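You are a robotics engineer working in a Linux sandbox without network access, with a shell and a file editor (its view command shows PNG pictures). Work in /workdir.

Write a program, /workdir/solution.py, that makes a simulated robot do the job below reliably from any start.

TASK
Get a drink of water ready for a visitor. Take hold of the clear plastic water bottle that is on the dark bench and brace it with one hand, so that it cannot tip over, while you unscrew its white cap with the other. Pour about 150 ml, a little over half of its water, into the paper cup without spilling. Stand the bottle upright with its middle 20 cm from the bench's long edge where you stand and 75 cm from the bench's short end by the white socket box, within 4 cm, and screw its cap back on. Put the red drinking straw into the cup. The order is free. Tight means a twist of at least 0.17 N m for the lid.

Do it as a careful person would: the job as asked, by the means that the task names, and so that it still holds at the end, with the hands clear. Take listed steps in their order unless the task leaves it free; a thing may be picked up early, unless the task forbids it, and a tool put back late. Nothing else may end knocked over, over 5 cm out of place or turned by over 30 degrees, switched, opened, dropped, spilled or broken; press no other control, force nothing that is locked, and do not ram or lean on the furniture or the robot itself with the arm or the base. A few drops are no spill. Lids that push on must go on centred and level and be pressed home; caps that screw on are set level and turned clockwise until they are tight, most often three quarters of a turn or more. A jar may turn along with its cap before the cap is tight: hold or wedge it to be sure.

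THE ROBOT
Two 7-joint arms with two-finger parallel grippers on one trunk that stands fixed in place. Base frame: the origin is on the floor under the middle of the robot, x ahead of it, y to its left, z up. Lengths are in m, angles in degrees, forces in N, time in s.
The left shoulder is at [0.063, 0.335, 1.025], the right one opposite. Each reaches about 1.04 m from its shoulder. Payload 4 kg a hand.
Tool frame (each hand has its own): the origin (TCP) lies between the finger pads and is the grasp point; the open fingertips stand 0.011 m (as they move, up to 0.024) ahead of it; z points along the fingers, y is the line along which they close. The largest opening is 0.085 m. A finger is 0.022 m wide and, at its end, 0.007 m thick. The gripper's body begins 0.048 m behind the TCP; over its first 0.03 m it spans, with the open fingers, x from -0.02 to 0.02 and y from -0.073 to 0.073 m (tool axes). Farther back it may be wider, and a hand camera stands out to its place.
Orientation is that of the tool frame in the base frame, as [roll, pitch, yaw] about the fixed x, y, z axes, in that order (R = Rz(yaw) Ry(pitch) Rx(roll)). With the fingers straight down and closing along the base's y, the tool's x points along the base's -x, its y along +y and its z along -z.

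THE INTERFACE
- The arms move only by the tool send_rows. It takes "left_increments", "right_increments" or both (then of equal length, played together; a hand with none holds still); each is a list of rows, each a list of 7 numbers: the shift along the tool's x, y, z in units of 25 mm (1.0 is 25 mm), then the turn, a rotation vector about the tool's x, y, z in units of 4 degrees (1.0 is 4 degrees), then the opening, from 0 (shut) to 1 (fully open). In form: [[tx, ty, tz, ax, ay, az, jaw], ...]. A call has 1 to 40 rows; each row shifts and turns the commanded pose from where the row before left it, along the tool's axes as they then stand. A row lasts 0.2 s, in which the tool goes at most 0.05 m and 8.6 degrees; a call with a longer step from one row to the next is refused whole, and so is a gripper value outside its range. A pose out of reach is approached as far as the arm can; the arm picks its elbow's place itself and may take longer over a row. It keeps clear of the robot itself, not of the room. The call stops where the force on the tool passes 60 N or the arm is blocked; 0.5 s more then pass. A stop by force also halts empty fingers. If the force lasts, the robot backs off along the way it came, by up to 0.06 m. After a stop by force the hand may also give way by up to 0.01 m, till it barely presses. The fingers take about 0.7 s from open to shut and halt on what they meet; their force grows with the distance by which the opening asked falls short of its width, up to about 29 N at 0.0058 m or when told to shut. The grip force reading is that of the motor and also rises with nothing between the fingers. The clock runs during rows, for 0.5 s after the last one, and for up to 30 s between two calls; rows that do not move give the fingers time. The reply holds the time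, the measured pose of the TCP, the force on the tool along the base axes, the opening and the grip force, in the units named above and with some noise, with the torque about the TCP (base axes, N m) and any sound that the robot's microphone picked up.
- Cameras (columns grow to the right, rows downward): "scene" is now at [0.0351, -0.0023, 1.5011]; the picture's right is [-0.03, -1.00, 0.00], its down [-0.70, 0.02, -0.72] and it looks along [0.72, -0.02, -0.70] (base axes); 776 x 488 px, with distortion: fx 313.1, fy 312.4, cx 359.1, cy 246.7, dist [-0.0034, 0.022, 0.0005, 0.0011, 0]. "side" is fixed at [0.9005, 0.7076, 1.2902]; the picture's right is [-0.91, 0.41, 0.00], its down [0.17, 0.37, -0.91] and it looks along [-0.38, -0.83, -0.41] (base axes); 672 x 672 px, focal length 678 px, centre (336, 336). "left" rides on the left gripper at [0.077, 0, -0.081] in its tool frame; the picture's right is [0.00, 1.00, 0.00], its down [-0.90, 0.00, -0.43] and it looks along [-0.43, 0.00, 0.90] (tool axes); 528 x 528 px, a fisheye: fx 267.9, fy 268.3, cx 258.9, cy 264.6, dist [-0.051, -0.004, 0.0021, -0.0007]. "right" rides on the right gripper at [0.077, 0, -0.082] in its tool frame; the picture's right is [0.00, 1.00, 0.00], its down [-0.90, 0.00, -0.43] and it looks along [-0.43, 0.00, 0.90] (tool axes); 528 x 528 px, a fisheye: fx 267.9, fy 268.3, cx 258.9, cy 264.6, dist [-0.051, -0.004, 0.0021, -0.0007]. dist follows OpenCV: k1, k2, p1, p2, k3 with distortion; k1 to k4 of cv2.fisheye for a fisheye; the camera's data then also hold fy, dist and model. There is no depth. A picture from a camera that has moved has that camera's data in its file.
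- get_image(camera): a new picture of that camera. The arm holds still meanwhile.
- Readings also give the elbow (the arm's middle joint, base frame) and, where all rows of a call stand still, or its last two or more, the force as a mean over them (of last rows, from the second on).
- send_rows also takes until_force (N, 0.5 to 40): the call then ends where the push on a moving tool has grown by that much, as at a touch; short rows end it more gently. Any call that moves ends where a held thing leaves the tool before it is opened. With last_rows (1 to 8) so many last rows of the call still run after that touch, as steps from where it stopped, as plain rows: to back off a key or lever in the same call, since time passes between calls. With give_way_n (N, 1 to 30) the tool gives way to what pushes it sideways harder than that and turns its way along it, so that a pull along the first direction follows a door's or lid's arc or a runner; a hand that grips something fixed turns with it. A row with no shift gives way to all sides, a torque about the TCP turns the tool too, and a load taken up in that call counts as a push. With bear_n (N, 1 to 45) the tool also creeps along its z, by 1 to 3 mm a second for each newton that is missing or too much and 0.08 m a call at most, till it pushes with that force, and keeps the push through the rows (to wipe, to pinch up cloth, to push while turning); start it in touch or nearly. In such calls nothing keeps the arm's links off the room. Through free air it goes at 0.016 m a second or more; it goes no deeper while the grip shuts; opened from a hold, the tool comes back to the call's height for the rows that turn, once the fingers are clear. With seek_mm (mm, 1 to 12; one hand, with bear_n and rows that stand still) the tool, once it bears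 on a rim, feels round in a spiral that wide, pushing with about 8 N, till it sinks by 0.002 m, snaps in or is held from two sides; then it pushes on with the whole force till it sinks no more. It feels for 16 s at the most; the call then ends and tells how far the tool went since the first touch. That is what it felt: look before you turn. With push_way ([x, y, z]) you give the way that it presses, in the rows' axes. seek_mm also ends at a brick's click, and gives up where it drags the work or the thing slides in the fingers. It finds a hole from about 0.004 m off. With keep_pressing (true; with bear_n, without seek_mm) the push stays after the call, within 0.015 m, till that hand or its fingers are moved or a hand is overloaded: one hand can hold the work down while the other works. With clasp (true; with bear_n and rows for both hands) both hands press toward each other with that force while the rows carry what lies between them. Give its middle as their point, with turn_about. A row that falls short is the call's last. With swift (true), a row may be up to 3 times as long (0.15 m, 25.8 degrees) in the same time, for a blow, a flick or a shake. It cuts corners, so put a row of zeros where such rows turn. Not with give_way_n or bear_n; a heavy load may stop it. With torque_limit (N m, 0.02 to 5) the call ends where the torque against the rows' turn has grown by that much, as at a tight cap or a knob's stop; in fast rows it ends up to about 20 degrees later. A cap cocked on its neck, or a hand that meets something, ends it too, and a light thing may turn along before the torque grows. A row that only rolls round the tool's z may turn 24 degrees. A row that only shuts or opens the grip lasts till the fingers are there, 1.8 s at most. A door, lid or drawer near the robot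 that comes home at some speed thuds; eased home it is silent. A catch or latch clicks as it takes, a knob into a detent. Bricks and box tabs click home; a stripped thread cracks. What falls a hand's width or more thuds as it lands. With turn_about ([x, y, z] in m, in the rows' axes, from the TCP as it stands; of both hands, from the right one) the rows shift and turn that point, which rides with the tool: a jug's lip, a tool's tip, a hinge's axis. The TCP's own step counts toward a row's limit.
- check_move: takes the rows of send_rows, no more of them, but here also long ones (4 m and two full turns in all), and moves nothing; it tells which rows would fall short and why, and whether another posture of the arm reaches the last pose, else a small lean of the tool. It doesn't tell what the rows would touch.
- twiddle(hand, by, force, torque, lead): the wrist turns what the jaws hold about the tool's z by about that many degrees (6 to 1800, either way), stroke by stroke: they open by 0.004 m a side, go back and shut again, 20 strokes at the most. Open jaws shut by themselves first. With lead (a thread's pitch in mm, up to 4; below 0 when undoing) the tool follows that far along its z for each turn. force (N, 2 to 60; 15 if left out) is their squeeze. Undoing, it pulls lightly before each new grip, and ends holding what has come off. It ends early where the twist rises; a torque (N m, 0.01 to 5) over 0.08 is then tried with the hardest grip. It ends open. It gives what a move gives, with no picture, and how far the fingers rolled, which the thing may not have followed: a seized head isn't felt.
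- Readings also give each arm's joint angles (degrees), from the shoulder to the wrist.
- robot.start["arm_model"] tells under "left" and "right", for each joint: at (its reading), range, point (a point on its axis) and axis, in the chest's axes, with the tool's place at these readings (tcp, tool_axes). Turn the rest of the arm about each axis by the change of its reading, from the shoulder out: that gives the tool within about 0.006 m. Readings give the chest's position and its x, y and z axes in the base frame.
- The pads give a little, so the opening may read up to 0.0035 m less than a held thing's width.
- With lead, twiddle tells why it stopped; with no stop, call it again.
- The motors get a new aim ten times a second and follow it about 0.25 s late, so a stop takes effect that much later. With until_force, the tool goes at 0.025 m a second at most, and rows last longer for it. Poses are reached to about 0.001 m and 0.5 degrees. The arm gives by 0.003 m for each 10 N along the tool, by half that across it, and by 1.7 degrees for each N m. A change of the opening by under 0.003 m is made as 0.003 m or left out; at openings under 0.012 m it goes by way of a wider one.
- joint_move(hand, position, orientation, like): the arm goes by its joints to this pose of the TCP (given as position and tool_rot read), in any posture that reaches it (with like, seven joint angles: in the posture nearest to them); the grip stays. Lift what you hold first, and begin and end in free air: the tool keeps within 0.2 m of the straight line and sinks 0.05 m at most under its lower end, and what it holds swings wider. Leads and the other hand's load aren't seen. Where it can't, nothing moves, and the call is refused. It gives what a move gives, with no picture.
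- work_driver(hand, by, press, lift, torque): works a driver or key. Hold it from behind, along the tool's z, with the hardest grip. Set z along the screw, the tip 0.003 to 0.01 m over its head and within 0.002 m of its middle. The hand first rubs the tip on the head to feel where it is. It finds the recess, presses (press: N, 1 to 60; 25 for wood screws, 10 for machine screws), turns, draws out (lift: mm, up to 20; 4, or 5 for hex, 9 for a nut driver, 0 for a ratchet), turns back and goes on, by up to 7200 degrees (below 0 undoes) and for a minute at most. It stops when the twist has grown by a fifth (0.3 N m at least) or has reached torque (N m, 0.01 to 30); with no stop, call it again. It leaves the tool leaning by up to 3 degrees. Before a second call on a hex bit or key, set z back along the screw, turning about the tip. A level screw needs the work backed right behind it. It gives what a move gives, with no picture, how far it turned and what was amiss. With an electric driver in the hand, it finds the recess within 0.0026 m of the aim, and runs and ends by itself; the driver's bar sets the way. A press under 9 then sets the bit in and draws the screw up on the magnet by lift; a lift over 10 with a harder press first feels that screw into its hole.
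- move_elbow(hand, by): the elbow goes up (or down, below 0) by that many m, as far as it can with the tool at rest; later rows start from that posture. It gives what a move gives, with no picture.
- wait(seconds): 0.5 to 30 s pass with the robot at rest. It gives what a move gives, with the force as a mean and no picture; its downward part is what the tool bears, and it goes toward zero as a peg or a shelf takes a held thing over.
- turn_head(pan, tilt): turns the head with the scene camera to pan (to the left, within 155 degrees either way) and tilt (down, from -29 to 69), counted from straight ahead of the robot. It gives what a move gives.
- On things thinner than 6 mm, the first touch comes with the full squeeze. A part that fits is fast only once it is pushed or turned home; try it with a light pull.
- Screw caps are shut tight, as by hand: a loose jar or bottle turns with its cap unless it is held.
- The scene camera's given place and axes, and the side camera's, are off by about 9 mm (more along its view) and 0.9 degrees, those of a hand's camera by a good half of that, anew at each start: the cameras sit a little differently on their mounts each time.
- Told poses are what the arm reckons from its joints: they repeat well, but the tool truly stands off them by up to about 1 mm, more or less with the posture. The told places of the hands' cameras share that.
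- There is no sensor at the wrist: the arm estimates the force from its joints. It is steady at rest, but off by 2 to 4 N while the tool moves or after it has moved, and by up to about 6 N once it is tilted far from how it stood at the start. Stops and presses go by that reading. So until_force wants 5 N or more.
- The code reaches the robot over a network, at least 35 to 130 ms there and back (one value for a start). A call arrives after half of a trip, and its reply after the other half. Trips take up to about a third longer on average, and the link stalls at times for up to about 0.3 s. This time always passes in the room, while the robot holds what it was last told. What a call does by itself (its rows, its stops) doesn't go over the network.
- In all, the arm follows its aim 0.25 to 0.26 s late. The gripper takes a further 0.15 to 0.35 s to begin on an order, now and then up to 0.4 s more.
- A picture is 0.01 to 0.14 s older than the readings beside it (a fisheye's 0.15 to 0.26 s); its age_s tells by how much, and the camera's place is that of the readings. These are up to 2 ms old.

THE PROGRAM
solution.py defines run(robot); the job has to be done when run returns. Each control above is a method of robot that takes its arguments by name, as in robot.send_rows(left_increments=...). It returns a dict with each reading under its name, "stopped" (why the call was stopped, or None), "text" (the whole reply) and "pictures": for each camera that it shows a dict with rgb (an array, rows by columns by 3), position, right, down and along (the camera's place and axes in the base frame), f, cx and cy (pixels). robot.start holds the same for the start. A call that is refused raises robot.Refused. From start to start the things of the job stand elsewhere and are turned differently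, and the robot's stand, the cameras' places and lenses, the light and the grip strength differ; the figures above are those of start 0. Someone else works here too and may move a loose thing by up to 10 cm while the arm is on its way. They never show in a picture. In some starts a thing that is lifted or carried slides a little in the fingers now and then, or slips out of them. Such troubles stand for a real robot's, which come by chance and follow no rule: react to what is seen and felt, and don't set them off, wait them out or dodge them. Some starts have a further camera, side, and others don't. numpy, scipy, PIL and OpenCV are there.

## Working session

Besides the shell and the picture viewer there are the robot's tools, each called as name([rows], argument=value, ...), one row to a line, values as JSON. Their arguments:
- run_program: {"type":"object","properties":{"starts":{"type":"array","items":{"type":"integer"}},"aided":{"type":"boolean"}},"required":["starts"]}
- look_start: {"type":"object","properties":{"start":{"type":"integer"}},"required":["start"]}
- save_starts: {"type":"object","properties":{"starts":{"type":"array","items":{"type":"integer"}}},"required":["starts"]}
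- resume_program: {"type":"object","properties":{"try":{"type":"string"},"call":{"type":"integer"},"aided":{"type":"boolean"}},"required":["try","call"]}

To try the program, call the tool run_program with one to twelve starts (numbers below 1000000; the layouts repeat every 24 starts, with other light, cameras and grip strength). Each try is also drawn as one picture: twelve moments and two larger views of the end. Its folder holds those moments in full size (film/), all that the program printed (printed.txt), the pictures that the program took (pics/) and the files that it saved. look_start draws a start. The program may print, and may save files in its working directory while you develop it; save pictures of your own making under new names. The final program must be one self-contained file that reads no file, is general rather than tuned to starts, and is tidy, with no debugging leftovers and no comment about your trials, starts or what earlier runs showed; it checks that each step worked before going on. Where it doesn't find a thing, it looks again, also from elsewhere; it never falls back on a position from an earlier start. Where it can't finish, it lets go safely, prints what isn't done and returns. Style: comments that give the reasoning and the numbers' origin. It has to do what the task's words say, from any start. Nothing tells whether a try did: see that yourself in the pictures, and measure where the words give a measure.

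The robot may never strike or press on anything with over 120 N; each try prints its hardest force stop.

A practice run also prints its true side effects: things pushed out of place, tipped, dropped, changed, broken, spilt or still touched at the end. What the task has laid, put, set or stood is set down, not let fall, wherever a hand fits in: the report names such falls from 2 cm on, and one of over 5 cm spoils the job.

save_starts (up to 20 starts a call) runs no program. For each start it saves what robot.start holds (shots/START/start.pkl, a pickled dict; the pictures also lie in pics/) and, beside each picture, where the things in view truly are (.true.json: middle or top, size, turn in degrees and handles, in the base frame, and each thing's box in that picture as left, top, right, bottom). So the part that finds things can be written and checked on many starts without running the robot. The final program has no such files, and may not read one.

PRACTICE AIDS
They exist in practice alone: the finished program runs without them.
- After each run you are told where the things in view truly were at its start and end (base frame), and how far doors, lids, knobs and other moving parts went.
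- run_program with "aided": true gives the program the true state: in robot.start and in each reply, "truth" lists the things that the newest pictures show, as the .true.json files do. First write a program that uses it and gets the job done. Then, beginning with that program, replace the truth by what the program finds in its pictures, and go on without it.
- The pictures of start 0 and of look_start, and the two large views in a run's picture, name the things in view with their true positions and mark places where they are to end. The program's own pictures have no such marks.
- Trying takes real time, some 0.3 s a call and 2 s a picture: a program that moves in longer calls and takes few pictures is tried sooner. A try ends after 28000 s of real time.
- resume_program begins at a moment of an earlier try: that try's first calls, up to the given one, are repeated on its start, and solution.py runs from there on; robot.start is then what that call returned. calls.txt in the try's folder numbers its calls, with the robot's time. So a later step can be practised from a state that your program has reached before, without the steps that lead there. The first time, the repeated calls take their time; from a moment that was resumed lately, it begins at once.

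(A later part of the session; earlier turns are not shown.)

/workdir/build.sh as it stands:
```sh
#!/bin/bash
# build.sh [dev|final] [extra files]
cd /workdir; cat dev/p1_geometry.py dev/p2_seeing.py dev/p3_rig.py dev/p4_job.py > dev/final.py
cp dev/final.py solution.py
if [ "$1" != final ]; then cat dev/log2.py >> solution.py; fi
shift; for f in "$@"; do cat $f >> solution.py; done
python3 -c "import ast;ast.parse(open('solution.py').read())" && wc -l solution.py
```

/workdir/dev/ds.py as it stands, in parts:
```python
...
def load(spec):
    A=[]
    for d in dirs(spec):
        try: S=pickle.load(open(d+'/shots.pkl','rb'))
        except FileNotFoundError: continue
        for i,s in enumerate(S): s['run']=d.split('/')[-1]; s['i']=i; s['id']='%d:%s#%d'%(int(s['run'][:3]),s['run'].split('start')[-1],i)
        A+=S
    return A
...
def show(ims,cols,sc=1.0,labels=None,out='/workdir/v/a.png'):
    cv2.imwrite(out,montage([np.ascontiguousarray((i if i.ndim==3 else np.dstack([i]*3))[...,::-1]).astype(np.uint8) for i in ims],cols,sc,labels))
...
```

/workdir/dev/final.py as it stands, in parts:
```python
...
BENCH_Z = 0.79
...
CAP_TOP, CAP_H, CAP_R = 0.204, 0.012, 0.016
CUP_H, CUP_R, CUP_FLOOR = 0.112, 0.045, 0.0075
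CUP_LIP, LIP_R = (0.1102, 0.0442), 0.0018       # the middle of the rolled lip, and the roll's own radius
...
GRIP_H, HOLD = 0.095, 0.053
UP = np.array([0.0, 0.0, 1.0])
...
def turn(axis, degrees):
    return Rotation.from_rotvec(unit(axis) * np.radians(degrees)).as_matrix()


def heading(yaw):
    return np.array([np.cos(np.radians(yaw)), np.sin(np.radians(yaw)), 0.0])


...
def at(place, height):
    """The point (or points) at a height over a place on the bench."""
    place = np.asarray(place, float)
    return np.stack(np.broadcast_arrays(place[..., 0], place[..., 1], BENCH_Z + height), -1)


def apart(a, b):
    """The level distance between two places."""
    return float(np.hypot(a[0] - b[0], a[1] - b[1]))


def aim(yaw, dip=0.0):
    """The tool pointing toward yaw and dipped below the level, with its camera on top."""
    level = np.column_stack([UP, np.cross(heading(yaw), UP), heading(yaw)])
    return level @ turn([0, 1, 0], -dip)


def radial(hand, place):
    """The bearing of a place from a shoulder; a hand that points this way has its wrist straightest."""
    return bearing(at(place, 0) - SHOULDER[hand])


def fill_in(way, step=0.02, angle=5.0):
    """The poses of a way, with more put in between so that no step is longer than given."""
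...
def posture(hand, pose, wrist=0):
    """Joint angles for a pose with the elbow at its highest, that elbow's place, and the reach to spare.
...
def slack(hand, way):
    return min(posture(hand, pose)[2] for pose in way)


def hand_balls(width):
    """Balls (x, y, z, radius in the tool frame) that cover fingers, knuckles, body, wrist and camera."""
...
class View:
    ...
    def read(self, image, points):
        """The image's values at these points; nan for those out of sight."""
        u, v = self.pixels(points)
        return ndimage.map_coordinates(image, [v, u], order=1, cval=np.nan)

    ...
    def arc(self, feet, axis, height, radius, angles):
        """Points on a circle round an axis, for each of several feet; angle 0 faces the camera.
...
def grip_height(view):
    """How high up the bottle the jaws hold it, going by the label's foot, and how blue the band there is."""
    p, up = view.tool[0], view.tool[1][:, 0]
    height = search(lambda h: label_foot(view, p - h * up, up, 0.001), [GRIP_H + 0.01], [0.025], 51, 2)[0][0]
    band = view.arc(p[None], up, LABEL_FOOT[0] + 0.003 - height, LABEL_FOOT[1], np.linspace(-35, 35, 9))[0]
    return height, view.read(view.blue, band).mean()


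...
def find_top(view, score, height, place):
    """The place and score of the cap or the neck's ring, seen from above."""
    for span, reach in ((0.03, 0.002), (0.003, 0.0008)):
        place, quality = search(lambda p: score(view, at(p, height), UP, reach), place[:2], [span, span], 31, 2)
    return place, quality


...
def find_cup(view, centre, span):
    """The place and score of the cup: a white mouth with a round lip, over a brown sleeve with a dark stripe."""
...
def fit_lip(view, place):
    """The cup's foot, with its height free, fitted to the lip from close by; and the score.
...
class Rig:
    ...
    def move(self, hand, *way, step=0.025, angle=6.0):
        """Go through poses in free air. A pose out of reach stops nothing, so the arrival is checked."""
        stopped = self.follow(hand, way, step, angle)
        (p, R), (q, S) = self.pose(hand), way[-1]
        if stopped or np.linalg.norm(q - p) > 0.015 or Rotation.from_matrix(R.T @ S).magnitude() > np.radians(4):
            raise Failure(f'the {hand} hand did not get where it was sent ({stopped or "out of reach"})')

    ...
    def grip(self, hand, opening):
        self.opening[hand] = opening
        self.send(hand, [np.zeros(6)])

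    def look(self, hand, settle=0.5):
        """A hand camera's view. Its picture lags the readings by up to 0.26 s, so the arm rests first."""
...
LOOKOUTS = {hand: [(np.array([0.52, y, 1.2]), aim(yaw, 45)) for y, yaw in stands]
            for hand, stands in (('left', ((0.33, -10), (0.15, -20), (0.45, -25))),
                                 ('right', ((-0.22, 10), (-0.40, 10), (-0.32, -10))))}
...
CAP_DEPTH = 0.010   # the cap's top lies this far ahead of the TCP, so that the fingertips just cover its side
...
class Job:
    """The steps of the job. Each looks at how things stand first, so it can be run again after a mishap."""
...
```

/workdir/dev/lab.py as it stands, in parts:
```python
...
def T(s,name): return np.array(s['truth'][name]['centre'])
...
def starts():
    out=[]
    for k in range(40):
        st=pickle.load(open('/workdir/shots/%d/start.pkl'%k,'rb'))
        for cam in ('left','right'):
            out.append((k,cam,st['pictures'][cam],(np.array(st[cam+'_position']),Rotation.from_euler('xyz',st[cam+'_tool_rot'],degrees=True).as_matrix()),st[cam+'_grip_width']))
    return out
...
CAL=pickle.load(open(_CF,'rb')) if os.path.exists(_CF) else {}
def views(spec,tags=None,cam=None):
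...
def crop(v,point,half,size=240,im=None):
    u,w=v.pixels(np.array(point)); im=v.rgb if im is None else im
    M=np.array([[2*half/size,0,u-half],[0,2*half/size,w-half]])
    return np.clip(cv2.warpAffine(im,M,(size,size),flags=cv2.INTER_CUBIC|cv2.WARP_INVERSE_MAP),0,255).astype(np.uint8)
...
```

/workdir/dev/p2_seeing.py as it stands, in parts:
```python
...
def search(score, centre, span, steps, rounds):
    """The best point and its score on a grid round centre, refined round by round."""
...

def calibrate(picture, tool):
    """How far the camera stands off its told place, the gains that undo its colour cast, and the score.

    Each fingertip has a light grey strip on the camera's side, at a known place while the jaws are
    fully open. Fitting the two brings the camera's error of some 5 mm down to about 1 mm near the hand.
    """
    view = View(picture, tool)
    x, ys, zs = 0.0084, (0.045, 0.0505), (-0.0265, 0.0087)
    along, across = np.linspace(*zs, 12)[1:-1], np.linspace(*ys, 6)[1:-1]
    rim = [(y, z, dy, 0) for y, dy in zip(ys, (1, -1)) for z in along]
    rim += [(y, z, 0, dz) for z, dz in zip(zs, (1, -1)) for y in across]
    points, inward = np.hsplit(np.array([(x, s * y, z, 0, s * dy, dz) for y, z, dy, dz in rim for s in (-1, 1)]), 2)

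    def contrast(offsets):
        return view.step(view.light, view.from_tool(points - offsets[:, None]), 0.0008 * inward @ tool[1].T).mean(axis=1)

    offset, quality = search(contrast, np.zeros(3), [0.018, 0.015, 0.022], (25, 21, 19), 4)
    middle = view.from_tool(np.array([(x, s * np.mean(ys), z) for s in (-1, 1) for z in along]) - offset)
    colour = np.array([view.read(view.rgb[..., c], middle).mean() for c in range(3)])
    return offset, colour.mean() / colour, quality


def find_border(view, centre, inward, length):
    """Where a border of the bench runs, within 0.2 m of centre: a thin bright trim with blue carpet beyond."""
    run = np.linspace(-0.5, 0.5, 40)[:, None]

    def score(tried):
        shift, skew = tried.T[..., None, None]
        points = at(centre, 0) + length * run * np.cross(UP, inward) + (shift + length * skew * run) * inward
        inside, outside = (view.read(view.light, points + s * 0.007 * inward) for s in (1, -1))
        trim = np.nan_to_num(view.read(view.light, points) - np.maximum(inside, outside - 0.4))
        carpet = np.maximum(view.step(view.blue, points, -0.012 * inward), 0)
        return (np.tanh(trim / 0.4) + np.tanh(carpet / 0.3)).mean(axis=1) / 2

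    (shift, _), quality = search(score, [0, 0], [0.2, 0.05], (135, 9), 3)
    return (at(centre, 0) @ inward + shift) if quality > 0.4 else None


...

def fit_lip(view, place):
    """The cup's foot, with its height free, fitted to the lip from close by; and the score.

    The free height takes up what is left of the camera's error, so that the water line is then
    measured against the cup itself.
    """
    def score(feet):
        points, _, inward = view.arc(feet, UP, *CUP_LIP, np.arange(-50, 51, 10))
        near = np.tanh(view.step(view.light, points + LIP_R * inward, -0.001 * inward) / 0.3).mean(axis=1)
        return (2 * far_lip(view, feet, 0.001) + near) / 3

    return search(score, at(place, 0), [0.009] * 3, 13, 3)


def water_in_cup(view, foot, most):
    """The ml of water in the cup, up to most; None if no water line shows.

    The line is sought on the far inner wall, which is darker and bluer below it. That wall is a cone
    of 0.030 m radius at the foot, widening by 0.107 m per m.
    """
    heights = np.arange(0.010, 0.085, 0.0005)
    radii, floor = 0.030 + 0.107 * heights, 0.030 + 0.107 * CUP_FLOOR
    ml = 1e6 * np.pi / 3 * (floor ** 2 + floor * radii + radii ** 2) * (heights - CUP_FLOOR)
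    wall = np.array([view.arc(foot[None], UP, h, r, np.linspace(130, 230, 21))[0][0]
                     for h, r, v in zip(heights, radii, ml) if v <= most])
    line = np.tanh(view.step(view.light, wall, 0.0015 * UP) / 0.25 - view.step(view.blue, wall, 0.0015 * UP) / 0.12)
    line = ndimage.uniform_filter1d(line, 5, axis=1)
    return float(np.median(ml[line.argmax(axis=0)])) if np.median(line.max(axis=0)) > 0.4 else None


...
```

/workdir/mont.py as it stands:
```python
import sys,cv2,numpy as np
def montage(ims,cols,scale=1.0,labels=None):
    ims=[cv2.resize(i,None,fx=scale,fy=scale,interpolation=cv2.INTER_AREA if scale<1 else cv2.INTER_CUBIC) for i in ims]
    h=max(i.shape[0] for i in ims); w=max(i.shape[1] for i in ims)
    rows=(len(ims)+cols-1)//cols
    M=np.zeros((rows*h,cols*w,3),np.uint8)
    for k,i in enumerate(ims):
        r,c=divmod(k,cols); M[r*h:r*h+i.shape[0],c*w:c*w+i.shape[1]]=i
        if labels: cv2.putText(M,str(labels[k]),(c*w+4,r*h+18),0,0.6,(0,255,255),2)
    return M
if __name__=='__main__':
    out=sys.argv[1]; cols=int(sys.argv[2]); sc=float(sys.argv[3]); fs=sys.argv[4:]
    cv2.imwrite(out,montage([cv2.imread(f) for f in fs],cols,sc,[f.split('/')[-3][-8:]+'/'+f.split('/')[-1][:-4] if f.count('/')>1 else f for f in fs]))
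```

View /workdir/runs/035_start220/film.png

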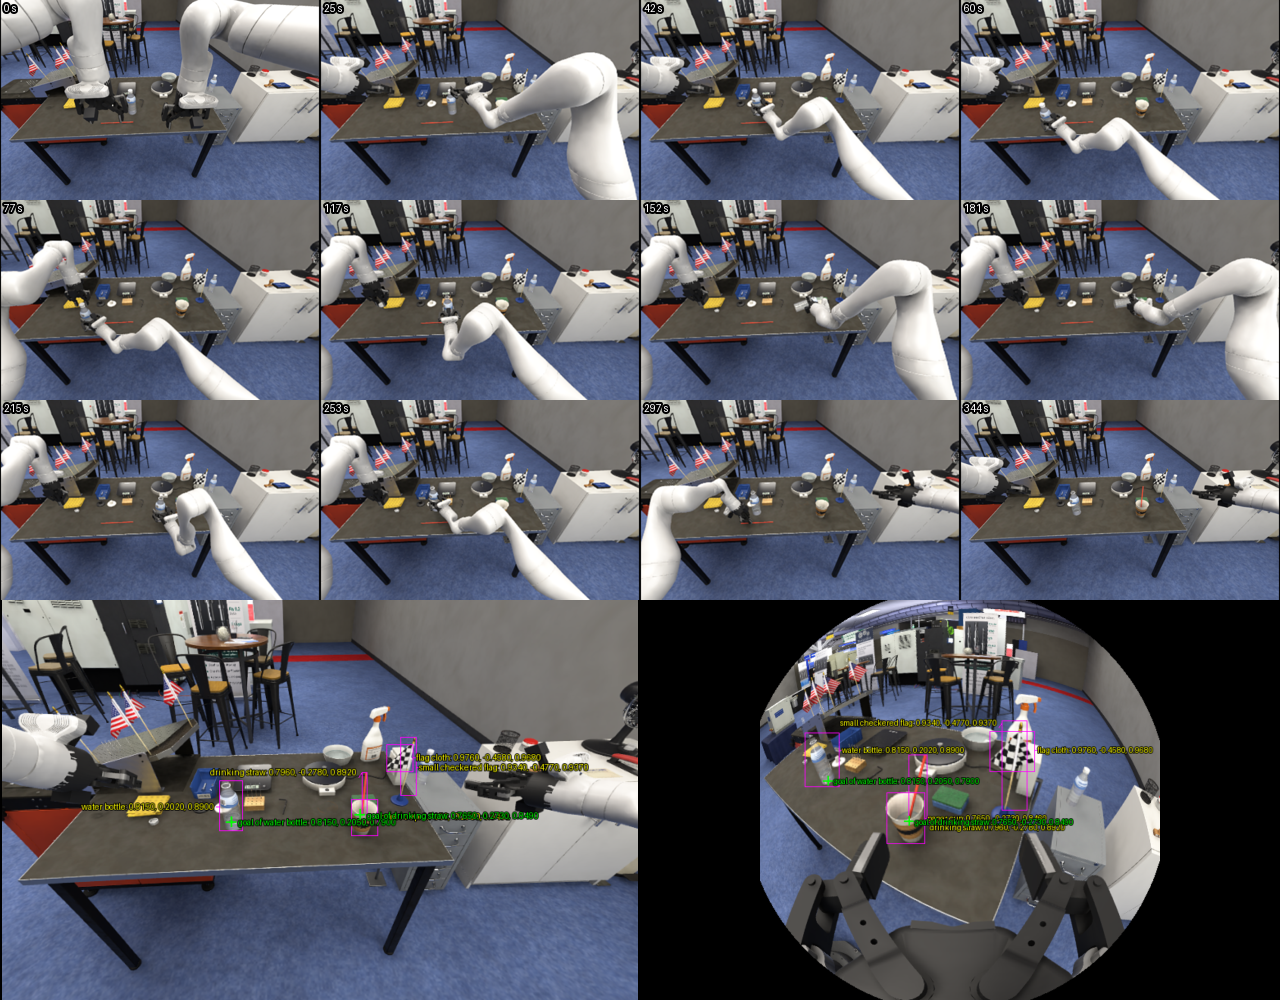

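```bash
cd /workdir && python3 - <<'E'
exec(open('/workdir/dev/lab.py').read())
rows=[];ims=[];lab=[]
for s,v in views('14,15,16,17,20,29,34,35','gauge_cup','right'):
    if s['run'] in [r[0] for r in rows]: continue
    if 'paper cup' in s['truth']: c=T(s,'paper cup')
    else: continue
    p,q0=find_cup(v,c,(0.02,0.02)); f,q=fit_lip(v,p)
    null=max(fit_lip(v,c[:2]+0.035*heading(a)[:2])[1] for a in range(0,360,45))
    rows.append((s['run'],round(float(q0),2),round(float(q),2),round(float(null),2),np.round(1000*(f-at(c,0)),1),v,c))
rows.sort(key=lambda r:r[2])
for r in rows[:14]+rows[-3:]: print(r[:5])
print(len(rows),'null max',max(r[3] for r in rows))
show([crop(r[5],at(r[6],0.1),130,320) for r in rows[:6]+rows[-2:]],4,1.0,[r[0] for r in rows[:6]+rows[-2:]])
E
```

```text
('035_start214', 0.23, 0.31, 0.14, array([0.2, 1.9, 2.2]))
('035_start222', 0.33, 0.35, 0.19, array([-2.4, -0.2,  0.3]))
('016_start23', 0.37, 0.45, 0.17, array([0.2, 1.6, 0.8]))
('029_start26', 0.42, 0.46, 0.16, array([-1.8,  0.5,  1. ]))
('035_start213', 0.43, 0.47, 0.16, array([-1.3,  1.2,  1.3]))
('034_start201', 0.5, 0.48, 0.16, array([-1.6,  0.5,  3.2]))
('016_start20', 0.49, 0.49, 0.18, array([-1. ,  1.7,  1.7]))
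('035_start221', 0.45, 0.52, 0.15, array([-0.2,  1.8, -0.8]))
('017_start57', 0.53, 0.53, 0.16, array([-1.1,  1.2,  1.8]))
('034_start208', 0.44, 0.53, 0.17, array([0.7, 1.6, 1.7]))
('035_start218', 0.5, 0.53, 0.14, array([-1. ,  0.4,  0. ]))
('015_start8', 0.47, 0.55, 0.15, array([-0.9, -0.6,  0.2]))
('017_start50', 0.54, 0.55, 0.15, array([-0.7,  1.9, -1.2]))
('034_start202', 0.47, 0.55, 0.14, array([-1.5,  2.3,  4. ]))
('034_start205', 0.68, 0.8, 0.15, array([-1.4,  0.4,  1. ]))
('035_start220', 0.66, 0.81, 0.14, array([-1.1,  0.9,  1.5]))
('034_start210', 0.61, 0.82, 0.19, array([-1.2,  0.7, -0.5]))
52 null max 0.25
```

View /workdir/v/a.png

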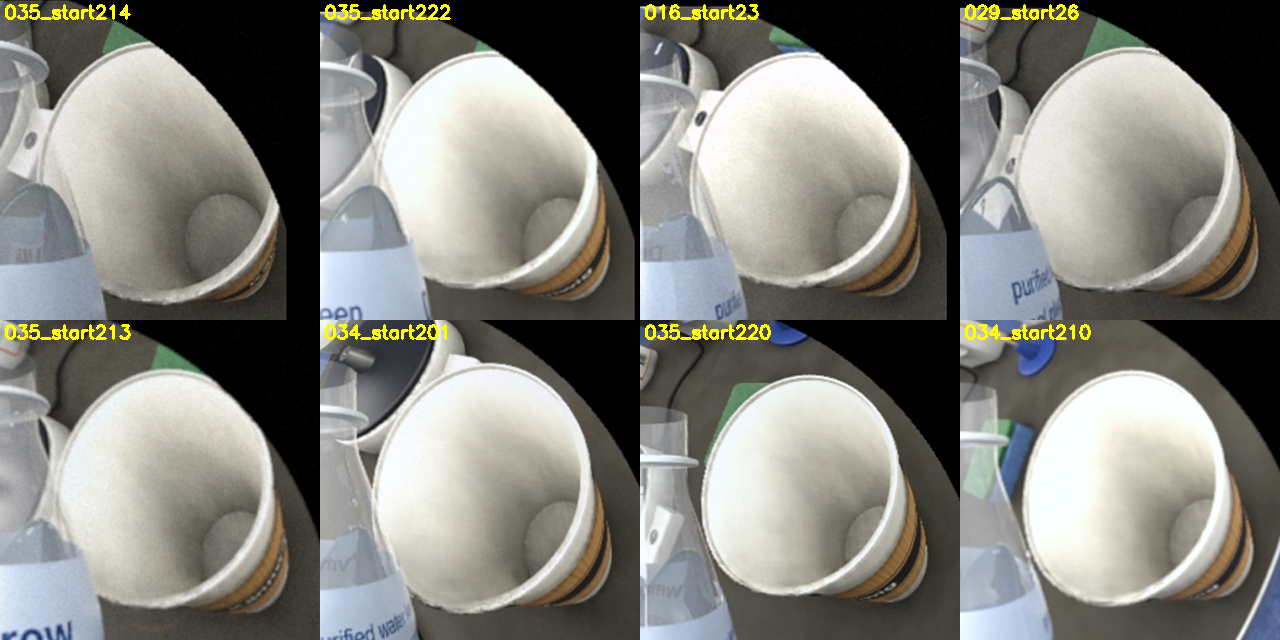

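```bash
cd /workdir && python3 - <<'E'
exec(open('/workdir/dev/lab.py').read())
def vis(v,f):
    far=v.arc(f[None],UP,*CUP_LIP,np.arange(70,291,10))[0]; near=v.arc(f[None],UP,*CUP_LIP,np.arange(-50,51,10))[0]
    al=v.arc(f[None],UP,CUP_H,CUP_R+0.002,np.arange(0,360,10))[0]
    return (2*np.isfinite(v.read(v.light,far)).mean()+np.isfinite(v.read(v.light,near)).mean())/3, np.isfinite(v.read(v.light,al)).mean()
rows=[]
for s,v in views('14,15,16,17,20,29,34,35','gauge_cup','right'):
    if 'paper cup' in s['truth']: c=T(s,'paper cup')
    else: continue
    p,q0=find_cup(v,c,(0.02,0.02)); f,q=fit_lip(v,p)
    N=[fit_lip(v,find_cup(v,c[:2]+0.055*heading(a)[:2],(0.02,0.02))[0]) for a in range(0,360,60)]
    null=max(n[1]/max(vis(v,n[0])[1],0.5) for n in N if apart(n[0],c)>0.008)
    rows.append((s['id'],round(float(q),2),np.round(vis(v,f),2),round(float(q/vis(v,f)[1]),2),round(float(null),2),np.round(1000*CAL[s['run'],'right'][0],0)))
rows.sort(key=lambda r:r[3])
for r in rows[:16]: print(r)
print(len(rows),np.sort([r[4] for r in rows])[-10:])
O=np.array([v[0] for k,v in CAL.items() if k[1]=='right'])*1000; print(O.mean(0),O.std(0),O.min(0),O.max(0))
E
```

```text
('35:214#20', 0.31, array([0.68, 0.67]), 0.46, 0.24, array([-9., -4., 18.]))
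('35:214#34', 0.33, array([0.68, 0.67]), 0.49, 0.23, array([-9., -4., 18.]))
('35:214#48', 0.33, array([0.68, 0.67]), 0.49, 0.22, array([-9., -4., 18.]))
('35:222#20', 0.35, array([0.74, 0.72]), 0.49, 0.41, array([-11.,  -0.,   9.]))
('35:214#27', 0.34, array([0.68, 0.67]), 0.51, 0.24, array([-9., -4., 18.]))
('35:214#41', 0.34, array([0.68, 0.67]), 0.51, 0.23, array([-9., -4., 18.]))
('34:201#19', 0.48, array([1.  , 0.89]), 0.54, 0.28, array([1., 5., 2.]))
('35:222#29', 0.4, array([0.74, 0.72]), 0.55, 0.29, array([-11.,  -0.,   9.]))
('17:55#22', 0.56, array([1., 1.]), 0.56, 0.34, array([ 3., -5., -4.]))
('35:213#31', 0.43, array([0.82, 0.75]), 0.57, 0.28, array([-5.,  1.,  5.]))
('16:23#29', 0.42, array([0.74, 0.72]), 0.58, 0.2, array([-7., -3.,  8.]))
('35:215#20', 0.59, array([1., 1.]), 0.59, 0.38, array([-2.,  5., -6.]))
('35:223#32', 0.59, array([1., 1.]), 0.59, 0.34, array([ 0., -2., -8.]))
('35:223#23', 0.6, array([1., 1.]), 0.6, 0.34, array([ 0., -2., -8.]))
('29:26#23', 0.46, array([0.79, 0.75]), 0.61, 0.26, array([-8.,  6.,  9.]))
('17:54#20', 0.62, array([1., 1.]), 0.62, 0.23, array([ 1.,  2., -9.]))
107 [0.34 0.35 0.36 0.38 0.38 0.38 0.38 0.39 0.41 0.42]
[-2.298   0.539  -0.8513] [3.817  3.6143 6.0809] [-11.0556  -7.4444 -14.3951] [ 4.6667  9.2778 17.9259]
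```

```bash
cd /workdir && python3 - <<'E'
s=open('dev/p2_seeing.py').read()
old=s[s.index("def fit_lip"):s.index("def water_in_cup")]
new=old.replace('''    measured against the cup itself.
''','''    measured against the cup itself. Up to a third of the lip can be out of sight; that isn't held against it.
''').replace('''    return search(score, at(place, 0), [0.009] * 3, 13, 3)
''','''    foot, quality = search(score, at(place, 0), [0.009] * 3, 13, 3)
    in_sight = np.isfinite(view.read(view.light, view.arc(foot[None], UP, CUP_H, CUP_R + 0.002, np.arange(0, 360, 10))[0]))
    return foot, quality / max(in_sight.mean(), 0.5)
''')
s=s.replace(old,new)
s=s.replace("[0.018, 0.015, 0.022], (25, 21, 19), 4)","[0.021, 0.018, 0.027], (29, 25, 23), 4)")
open('dev/p2_seeing.py','w').write(s)
E
./build.sh dev; python3 - <<'E'
exec(open('/workdir/dev/lab.py').read())
D=[]
for k,cam,p,tl,w in starts():
    new=calibrate(p,tl)
    src=open('/workdir/dev/p2_seeing.py').read()
    D.append((k,cam,new))
exec(src[src.index('def calibrate'):src.index('def find_border')].replace("[0.021, 0.018, 0.027], (29, 25, 23), 4)","[0.018, 0.015, 0.022], (25, 21, 19), 4)"))
E_=np.array([calibrate(p,tl)[0]-d[2][0] for (k,cam,p,tl,w),d in zip(starts(),D)])*1000
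print(np.abs(E_).max(0),E_.std(0),min(d[2][2] for d in D))
print([(k[0],k[1],[np.round(c,5).tolist() for c in v[:2]]) for k,v in CAL.items() if k[0]=='035_start220'])
E
grep -n "find_border\|find_straw" runs/035_start220/log.txt | head -4
```

```text
1270 solution.py
[0.0556 0.0556 0.1313] [0.0123 0.0107 0.0355] 0.39247894
[('035_start220', 'left', [[0.00122, 0.00194, -0.00435], [0.9757599830627441, 1.0069700479507446, 1.0182499885559082]]), ('035_start220', 'right', [[-0.00094, 0.00083, -0.00688], [0.9739099740982056, 0.9949899911880493, 1.0328700542449951]])]
7:      > find_border 0.611111111111111
8:      > find_border -0.5499170812603649
21:      > find_straw [[0.7132 0.3041 0.7935]  [0.712  0.0781 0.7935]]
185:      > find_straw None
```

```bash
cd /workdir && cat > dev/x_res220.py <<'E'

CALS={'left':[[0.00122, 0.00194, -0.00435], [0.97576, 1.00697, 1.01825]],'right':[[-0.00094, 0.00083, -0.00688], [0.97391, 0.99499, 1.03287]]}
def resumed(robot, held=True, cap=False):
    job=Job(robot); rig=job.rig
    job.edge,job.end=0.6111,-0.55; job.cup=np.array([0.765,-0.273]); job.straw=np.array([[0.7132,0.3041,0.7935],[0.712,0.0781,0.7935]])
    rig.cameras={h:[np.array(c) for c in CALS[h]] for h in CALS}
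    job.rest=at((0.715,0.53),CAP_H+CAP_DEPTH),aim(0,90)
    if held:
        rig.opening['right']=HOLD; job.in_hand['right']='bottle'; job.bottle=rig.pose('right')[0][:2]; job.standing=rig.pose('right')[0][2]<0.895
        job.grip_reading=grip_height(rig.look('right'))
    rig.opening['left']=0.0
    if cap: job.in_hand['left']='cap'
    return job
E
cat > dev/x_look.py <<'E'
def _run(robot):
    job=resumed(robot); rig=job.rig
    rig.grip('left',0.05); rig.look('left')
    for pose in LOOKOUTS['left'][:1]+[(np.array([0.55,0.5,1.1]),aim(0,50))]:
        rig.move('left',pose); rig.look('left')
    c=np.array([0.85,0.515]); yaw=radial('left',c)
    for dip,d in ((60,0.12),(60,0.06),(70,0.04),(45,0.04)):
        R=aim(yaw,dip); pose=at(c,0.02)-d*R[:,2],R
        print(dip,d,slack('left',[pose])); rig.move('left',pose); rig.look('left')
    print(robot.start.keys()); print([j['range'] for j in robot.start.get('arm_model',{}).get('left',{}).get('joints',[])])
E
./build.sh dev dev/x_res220.py dev/x_look.py; python3 -c "
import pickle;s=pickle.load(open('shots/0/start.pkl','rb'));m=s['arm_model']['left'];print(m.keys() if isinstance(m,dict) else m);print([j['range'] for j in m['joints']])"
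```

```text
1293 solution.py
dict_keys(['at', 'range', 'point', 'axis', 'slides', 'tcp', 'tool_axes'])Traceback (most recent call last):
  File "<string>", line 2, in <module>
    import pickle;s=pickle.load(open('shots/0/start.pkl','rb'));m=s['arm_model']['left'];print(m.keys() if isinstance(m,dict) else m);print([j['range'] for j in m['joints']])
                                                                                                                                                                 ~^^^^^^^^^^
KeyError: 'joints'
```

resume_program(try="035_start220", call=61, aided=true)

```text
start 220: the program ran to its end; ended at 142 s after 23 calls; force stops 0; side effects: water is still touched; picture: runs/036_start220/film.png
truly, at the start (base frame, m): water bottle middle [0.816, 0.084, 0.89], turned 113.0 degrees; paper cup middle [0.765, -0.273, 0.846], turned -148.0 degrees; demo bench top [0.99, 0.14, 0.79], turned -90.0 degrees; drinking straw middle [0.71, 0.187, 0.793], turned 0.0 degrees
truly, at the end (base frame, m): water bottle middle [0.715, 0.003, 0.929], turned 78.0 degrees; paper cup middle [0.765, -0.273, 0.846], turned -148.0 degrees; demo bench top [0.99, 0.14, 0.79], turned -90.0 degrees; drinking straw middle [0.71, 0.187, 0.793], turned 0.0 degrees; lid middle [0.85, 0.515, 0.796], turned -106.0 degrees; folded cleaning cloth middle [0.95, 0.57, 0.8], turned -90.0 degrees; flag desk stand middle [0.93, 0.35, 0.806], turned -90.0 degrees; hex key middle [0.92, 0.02, 0.792], turned -10.0 degrees; flag desk stand middle [0.925, 0.26, 0.806], turned -90.0 degrees; locating pin middle [0.948, 0.103, 0.845], turned -90.0 degrees; pin block middle [0.93, 0.13, 0.803], turned -90.0 degrees; bolt middle [1.065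, 0.365, 0.803], turned 0.0 degrees; locating pin middle [0.948, 0.121, 0.845], turned -90.0 degrees; locating pin middle [0.948, 0.139, 0.845], turned -90.0 degrees; nut middle [1.045, 0.328, 0.798], turned 0.0 degrees; parts bin middle [1.065, 0.35, 0.822], turned -90.0 degrees
truly, parts that move: kitchen scale tare button slides from 0 (shut) to 2 (open) mm: -0 at the start, -0 to -0 on the way, -0 at the end; turntable plate turns from 0 (shut) to 360 (open) degrees: 0 at the start, 0 to 0 on the way, 0 at the end
60 0.12 0.11512435985478231
60 0.06 0.09667200753365779
70 0.04 0.030990780185277567
45 0.04 0.12501471574266748
dict_keys(['stopped', 'text', 't', 'left_position', 'left_tool_rot', 'left_contact_force', 'left_ft_torque', 'left_grip_width', 'left_grasp_force', 'left_joint angles', 'left_elbow', 'right_position', 'right_tool_rot', 'right_contact_force', 'right_ft_torque', 'right_grip_width', 'right_grasp_force', 'right_joint angles', 'right_elbow', "right joints allow a turn about the tool's z of", 'chest position', 'chest axes', 'head pan, tilt', 'heard', 'stopped in row 5 (left hand)', 'truth', 'pictures', 'arm_model'])
[]
```

```bash
cd /workdir && python3 -c "
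import pickle;s=pickle.load(open('shots/0/start.pkl','rb'));m=s['arm_model']['left'];print(m['range'])"; python3 dev/ds.py 36 4 0.62 1 2 3 4 5 6 7
```

```text
[[-175.0, 175.0], [-126.0, 126.0], [-175.0, 175.0], [2.0, 145.0], [-175.0, 175.0], [-117.0, 117.0], [-175.0, 175.0]]
```

View /workdir/v/a.png

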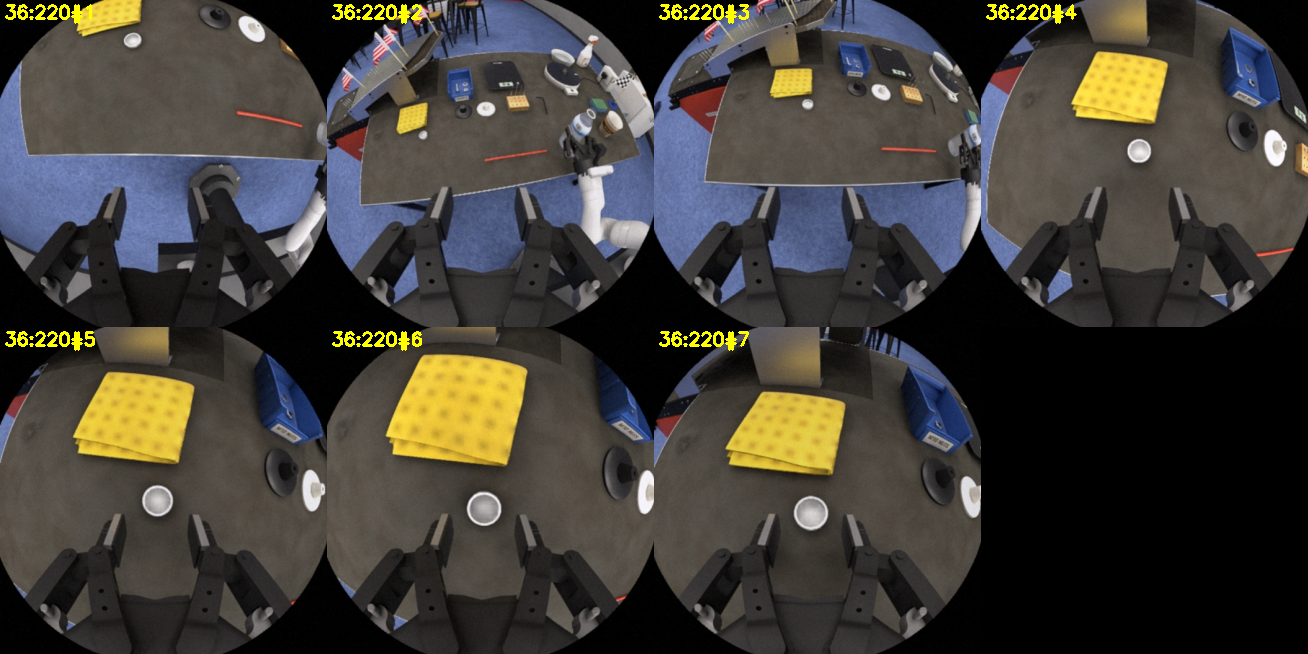

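```bash
cd /workdir && grep -n "def sight_top" dev/p4_job.py && sed -n '/def sight_top/,/def seat_cap/p' dev/p4_job.py
```

```text
278:    def sight_top(self, score, height):
    def sight_top(self, score, height):
        """The middle of the cap or neck, seen from two opposite sides so that the camera's error cancels."""
        rig, fits, views = self.rig, [], []
        rig.move('left', (at(self.bottle - (0.06, 0), CAP_TOP + 0.06), aim(0, 90)))
        for yaw in (-89, 89):
            rig.move('left', (at(self.bottle, CAP_TOP + 0.035) - 0.035 * heading(yaw), aim(yaw, 90)), angle=8)
            views.append(rig.look('left'))
            fits.append(find_top(views[-1], score, height, self.bottle))
        (a, b), qualities = zip(*fits)
        rig.move('left', (at(self.bottle, CAP_TOP + 0.033), aim(0, 90)), angle=8)
        if min(qualities) < 0.3 or apart(a, b) > 0.012:
            raise Failure("the bottle's top can't be made out")
        return (a + b) / 2, views

    def feel_cap(self):
        if abs(self.rig.width('left') - 2 * CAP_R) > 0.004:
            self.in_hand['left'] = None
            raise Failure('the cap is not in the hand')

    def twist_off(self):
        """Undo the cap that lies between the left fingers, and lift it clear of the neck."""
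        rig = self.rig
        # The thread's pitch is 3 mm. The cap comes off within two turns, and the twiddle then ends holding it.
        rig.call('twiddle', hand='left', by=-900, force=20, torque=1.0, lead=-3)
        self.feel_cap()
        rig.opening['left'], self.in_hand['left'] = 0.0, 'cap'
        p, R = rig.pose('left')
        self.rest = at((p[0], p[1] + 0.17), CAP_H + CAP_DEPTH), aim(0, 90)
        rig.move('left', (at(p, CAP_TOP + 0.033), R), step=0.006)

    def park_left(self):
        """Take the left hand from over the bottle to beside it, unwinding its wrist on the way."""
        rig = self.rig
        p, R = rig.pose('left')
        over = at(p, max(p[2] - BENCH_Z, CAP_TOP + 0.035))
        rig.move('left', (over, R), step=0.01)
        rig.move('left', (over + (-0.02, 0.08, 0), aim(bearing(R[:, 0]) / 2, 90)), (over + (-0.02, 0.1, 0), aim(0, 90)), angle=8)

    def open_bottle(self):
        rig = self.rig
        self.brace_bottle()
        if self.in_hand['left'] != 'cap':
            rig.opening['left'] = 0.05
            cap, _ = self.sight_top(cap_score, CAP_TOP)
            rig.move('left', (at(cap, CAP_TOP + 0.03), aim(0, 90)), (at(cap, CAP_TOP + CAP_DEPTH), aim(0, 90)), step=0.008)
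            self.twist_off()
        self.park_left()
        self.feel_cap()

    def seat_cap(self, neck):
```

```bash
cd /workdir && cat > dev/t44.py <<'E'
exec(open('/workdir/dev/lab.py').read())
CAL['036_start220','left']=CAL['035_start220','left']; CAL['036_start220','right']=CAL['035_start220','right']
def find_cap(view, centre, span):
    """The place and score of the cap lying on the bench, either way up: a white spot with the dark top all round."""
    def score(places):
        feet = at(places, 0)
        spot, round_it = (view.read(view.light - np.abs(view.blue), view.arc(feet, UP, CAP_H / 2, r, np.arange(0, 360, 20))[0])
                          for r in (0.7 * CAP_R, 1.7 * CAP_R))
        return np.tanh(spot.min(axis=1) - round_it.max(axis=1))

    return search(score, centre[:2], span, (np.array(span) / 0.002).astype(int) + 1, 2)
for s,v in views('36',None,'left'):
    p,q=find_cap(v,np.array([0.611+0.21,0.1]),(0.2,0.62)); f,q2=find_top(v,cap_score,CAP_H,p)
    prof=[v.read(v.light,v.arc(at(f,0)[None],UP,CAP_H,r,np.arange(0,360,10))[0]).mean() for r in np.arange(0,0.0181,0.002)]
    print(s['id'],p,round(q,2),f,round(q2,2),np.round(prof,2))
out=[]
for s,v in views('34,35,29','survey'):
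    b=s['truth']['demo bench']['top']; e=b[0]-0.375
    p,q=find_cap(v,np.array([e+0.21,b[1]]),(0.2,0.62)); p2,q2=find_cap(v,np.array([e+0.14,b[1]]),(0.135,0.62))
    out.append((round(float(q),2),s['id'],np.round(p-[e,b[1]],2),round(float(q2),2),np.round(p2-[e,b[1]],2)))
out.sort(key=lambda r:-r[0])
for r in out[:10]: print(r)
print()
out.sort(key=lambda r:-r[3])
for r in out[:10]: print(r)
E
python3 dev/t44.py
```

```text
36:220#1 [0.8477 0.5133] 0.63 [0.8518 0.5142] 0.53 [5.51 5.51 5.48 5.44 5.4  5.37 5.39 5.45 5.23 4.8 ]
36:220#2 [0.8543 0.5187] 0.65 [0.8575 0.5201] 0.25 [5.4  5.39 5.38 5.36 5.35 5.33 5.31 5.26 5.14 4.97]
36:220#3 [0.8517 0.5173] 0.68 [0.8548 0.5175] 0.32 [5.49 5.49 5.47 5.43 5.4  5.39 5.39 5.33 5.17 4.94]
36:220#4 [0.8543 0.516 ] 0.66 [0.8494 0.5154] 0.73 [5.56 5.55 5.52 5.47 5.42 5.39 5.38 5.52 5.24 4.53]
36:220#5 [0.853 0.516] 0.63 [0.8481 0.5147] 0.76 [5.46 5.45 5.41 5.36 5.29 5.23 5.19 5.44 5.07 4.29]
36:220#6 [0.853  0.5147] 0.58 [0.8483 0.5151] 0.88 [5.33 5.31 5.29 5.23 5.17 5.11 5.08 5.44 5.13 4.29]
36:220#7 [0.845  0.5133] 0.65 [0.8485 0.5153] 0.85 [5.46 5.44 5.41 5.35 5.29 5.24 5.18 5.42 5.11 4.33]Traceback (most recent call last):
  File "/workdir/dev/t44.py", line 18, in <module>
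    b=s['truth']['demo bench']['top']; e=b[0]-0.375
      ~~~~~~~~~~^^^^^^^^^^^^^^
KeyError: 'demo bench'
```

```bash
cd /workdir && sed -i "s/b=s\['truth'\]\['demo bench'\]\['top'\]/b=LAY[int(s['run'].split('start')[1])%24]['demo bench']['top']/; s/^out=\[\]/out=[]; LAY=pickle.load(open('\/workdir\/dev\/lay.pkl','rb'))/" dev/t44.py && python3 dev/t44.py | tail -21
```

```text
(0.19, '34:204#1', array([ 0.19, -0.09]), 0.19, array([ 0.19, -0.09]))
(0.15, '35:223#1', array([ 0.25, -0.21]), 0.15, array([ 0.25, -0.21]))
(0.13, '35:220#0', array([ 0.39, -0.2 ]), 0.02, array([ 0.06, -0.  ]))
(0.1, '35:217#0', array([ 0.36, -0.42]), 0.02, array([0.15, 0.08]))
(0.1, '35:220#1', array([0.38, 0.13]), 0.02, array([ 0.06, -0.01]))
(0.09, '34:200#0', array([ 0.1 , -0.23]), 0.09, array([ 0.1 , -0.23]))
(0.09, '34:202#0', array([ 0.19, -0.39]), 0.09, array([ 0.19, -0.39]))
(0.08, '34:207#1', array([ 0.28, -0.22]), 0.07, array([ 0.28, -0.22]))
(0.08, '34:208#1', array([0.29, 0.08]), 0.03, array([ 0.05, -0.01]))
(0.08, '35:218#0', array([ 0.38, -0.5 ]), 0.02, array([ 0.15, -0.55]))

(0.19, '34:204#1', array([ 0.19, -0.09]), 0.19, array([ 0.19, -0.09]))
(0.15, '35:223#1', array([ 0.25, -0.21]), 0.15, array([ 0.25, -0.21]))
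(0.09, '34:200#0', array([ 0.1 , -0.23]), 0.09, array([ 0.1 , -0.23]))
(0.09, '34:202#0', array([ 0.19, -0.39]), 0.09, array([ 0.19, -0.39]))
(0.08, '29:39#1', array([ 0.27, -0.21]), 0.09, array([ 0.26, -0.21]))
(0.08, '34:207#1', array([ 0.28, -0.22]), 0.07, array([ 0.28, -0.22]))
(0.07, '34:200#1', array([0.1 , 0.11]), 0.07, array([0.1 , 0.11]))
(0.05, '34:206#0', array([ 0.15, -0.39]), 0.05, array([ 0.15, -0.39]))
(0.05, '35:214#0', array([ 0.17, -0.38]), 0.05, array([ 0.17, -0.38]))
(0.04, '35:221#1', array([ 0.27, -0.01]), 0.05, array([ 0.27, -0.01]))
```

```bash
cd /workdir && python3 - <<'E'
exec(open('/workdir/dev/lab.py').read())
for edge in (0.61,0.665):
  for y in (0.36,0.5):
    for yaw in (-30,-20,-10,0,10,30,40):
        R=aim(yaw,15)@turn(UP,180); p=at((edge+0.045,y),0.016)-0.016*R[:,2]
        way=[(p+(-0.12,0,0.28),R),(p,R)]
        B=hand_balls(0.03); C=p+B[:,:3]@R.T
        gap=min(np.hypot(max(edge+0.005-c[0],0),max(c[2]-BENCH_Z,0))-r for c,r in zip(C[8:],B[8:,3]))
        print(edge,y,yaw,round(slack('left',fill_in(way)),3),round(gap,3),np.round(posture('left',way[0])[0]),np.round(posture('left',way[1])[0]))
E
```

```text
0.61 0.36 -30 -0.019 0.012 [-43.  14.   0. 132.  84. -68. 146.] [ -30.   65.    0.  117.   60.  -76. -179.]
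0.61 0.36 -20 -0.019 0.013 [-37.   9.   0. 140.  69. -61. 151.] [ -25.   65.    0.  124.   43.  -82. -173.]
0.61 0.36 -10 -0.02 0.017 [-27.   4.   0. 146.  47. -53. 158.] [ -16.   67.    0.  130.   26.  -90. -173.]
0.61 0.36 0 -0.02 0.023 [-11.   2.   0. 150.  14. -47. 173.] [  -6.   68.    0.  132.    6.  -95. -178.]
0.61 0.36 10 -0.019 0.028 [   8.    2.    0.  149.  -24.  -48. -168.] [  5.  67.   0. 132. -14. -93. 175.]
0.61 0.36 30 -0.019 0.023 [  32.   10.    0.  138.  -74.  -63. -149.] [ 21.  65.   0. 121. -50. -79. 175.]
0.61 0.36 40 -0.015 0.016 [  36.   16.    0.  130.  -87.  -70. -144.] [  26.   65.    0.  113.  -66.  -74. -178.]
0.61 0.5 -30 0.008 0.012 [-58.  25.   0. 114. -81.  78. -42.] [-45.  66.   0. 100.  79. -72. 166.]
0.61 0.5 -20 -0.011 0.013 [-57.  20.   0. 123.  89. -70. 141.] [-43.  65.   0. 110.  64. -73. 175.]
0.61 0.5 -10 -0.02 0.017 [-54.  15.   0. 132.  76. -63. 146.] [ -38.   65.    0.  118.   48.  -77. -178.]
0.61 0.5 0 -0.019 0.023 [-47.  10.   0. 139.  58. -56. 153.] [ -31.   65.    0.  125.   30.  -84. -175.]
0.61 0.5 10 -0.019 0.028 [-35.   6.   0. 144.  33. -49. 164.] [ -22.   66.    0.  128.   12.  -89. -177.]
0.61 0.5 30 -0.019 0.023 [  -4.    6.    0.  144.  -35.  -49. -163.] [ -2.  66.   0. 125. -27. -85. 175.]
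0.61 0.5 40 -0.02 0.016 [   8.   10.    0.  139.  -59.  -56. -153.] [  5.  65.   0. 120. -44. -78. 177.]
0.665 0.36 -30 -0.007 0.012 [-36.  18.   0. 125.  79. -64. 143.] [-26.  65.   0. 108.  58. -71. 174.]
0.665 0.36 -20 -0.02 0.013 [-30.  14.   0. 133.  63. -56. 150.] [ -21.   65.    0.  115.   41.  -75. -180.]
0.665 0.36 -10 -0.02 0.017 [-21.  10.   0. 139.  41. -49. 160.] [ -14.   65.    0.  121.   23.  -80. -178.]
0.665 0.36 0 -0.02 0.023 [ -8.   8.   0. 142.  11. -45. 174.] [  -5.   65.    0.  123.    5.  -83. -179.]
0.665 0.36 10 -0.02 0.028 [   6.    9.    0.  141.  -22.  -46. -169.] [  4.  65.   0. 122. -14. -82. 178.]
0.665 0.36 30 -0.015 0.023 [  26.   15.    0.  131.  -70.  -59. -147.] [  19.   65.    0.  112.  -49.  -73. -177.]
0.665 0.36 40 0.001 0.016 [  31.   20.    0.  122.  -84.  -66. -141.] [  23.   66.    0.  103.  -66.  -70. -169.]
0.665 0.5 -30 0.022 0.012 [-52.  28.   0. 108. -85.  74. -46.] [-41.  68.   0.  92.  77. -69. 159.]
0.665 0.5 -20 0.002 0.013 [-50.  23.   0. 118.  84. -66. 139.] [-38.  66.   0. 102.  61. -69. 169.]
0.665 0.5 -10 -0.013 0.017 [-46.  18.   0. 126.  70. -58. 145.] [-33.  65.   0. 110.  44. -71. 176.]
0.665 0.5 0 -0.02 0.023 [-38.  14.   0. 133.  50. -51. 154.] [ -27.   65.    0.  116.   27.  -76. -180.]
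0.665 0.5 10 -0.02 0.028 [-28.  11.   0. 137.  24. -45. 167.] [ -19.   65.    0.  119.    9.  -79. -179.]
0.665 0.5 30 -0.02 0.023 [  -3.   12.    0.  135.  -37.  -47. -161.] [ -2.  65.   0. 116. -28. -75. 180.]
0.665 0.5 40 -0.012 0.016 [   6.   16.    0.  130.  -60.  -54. -150.] [   4.   65.    0.  110.  -46.  -71. -176.]
```

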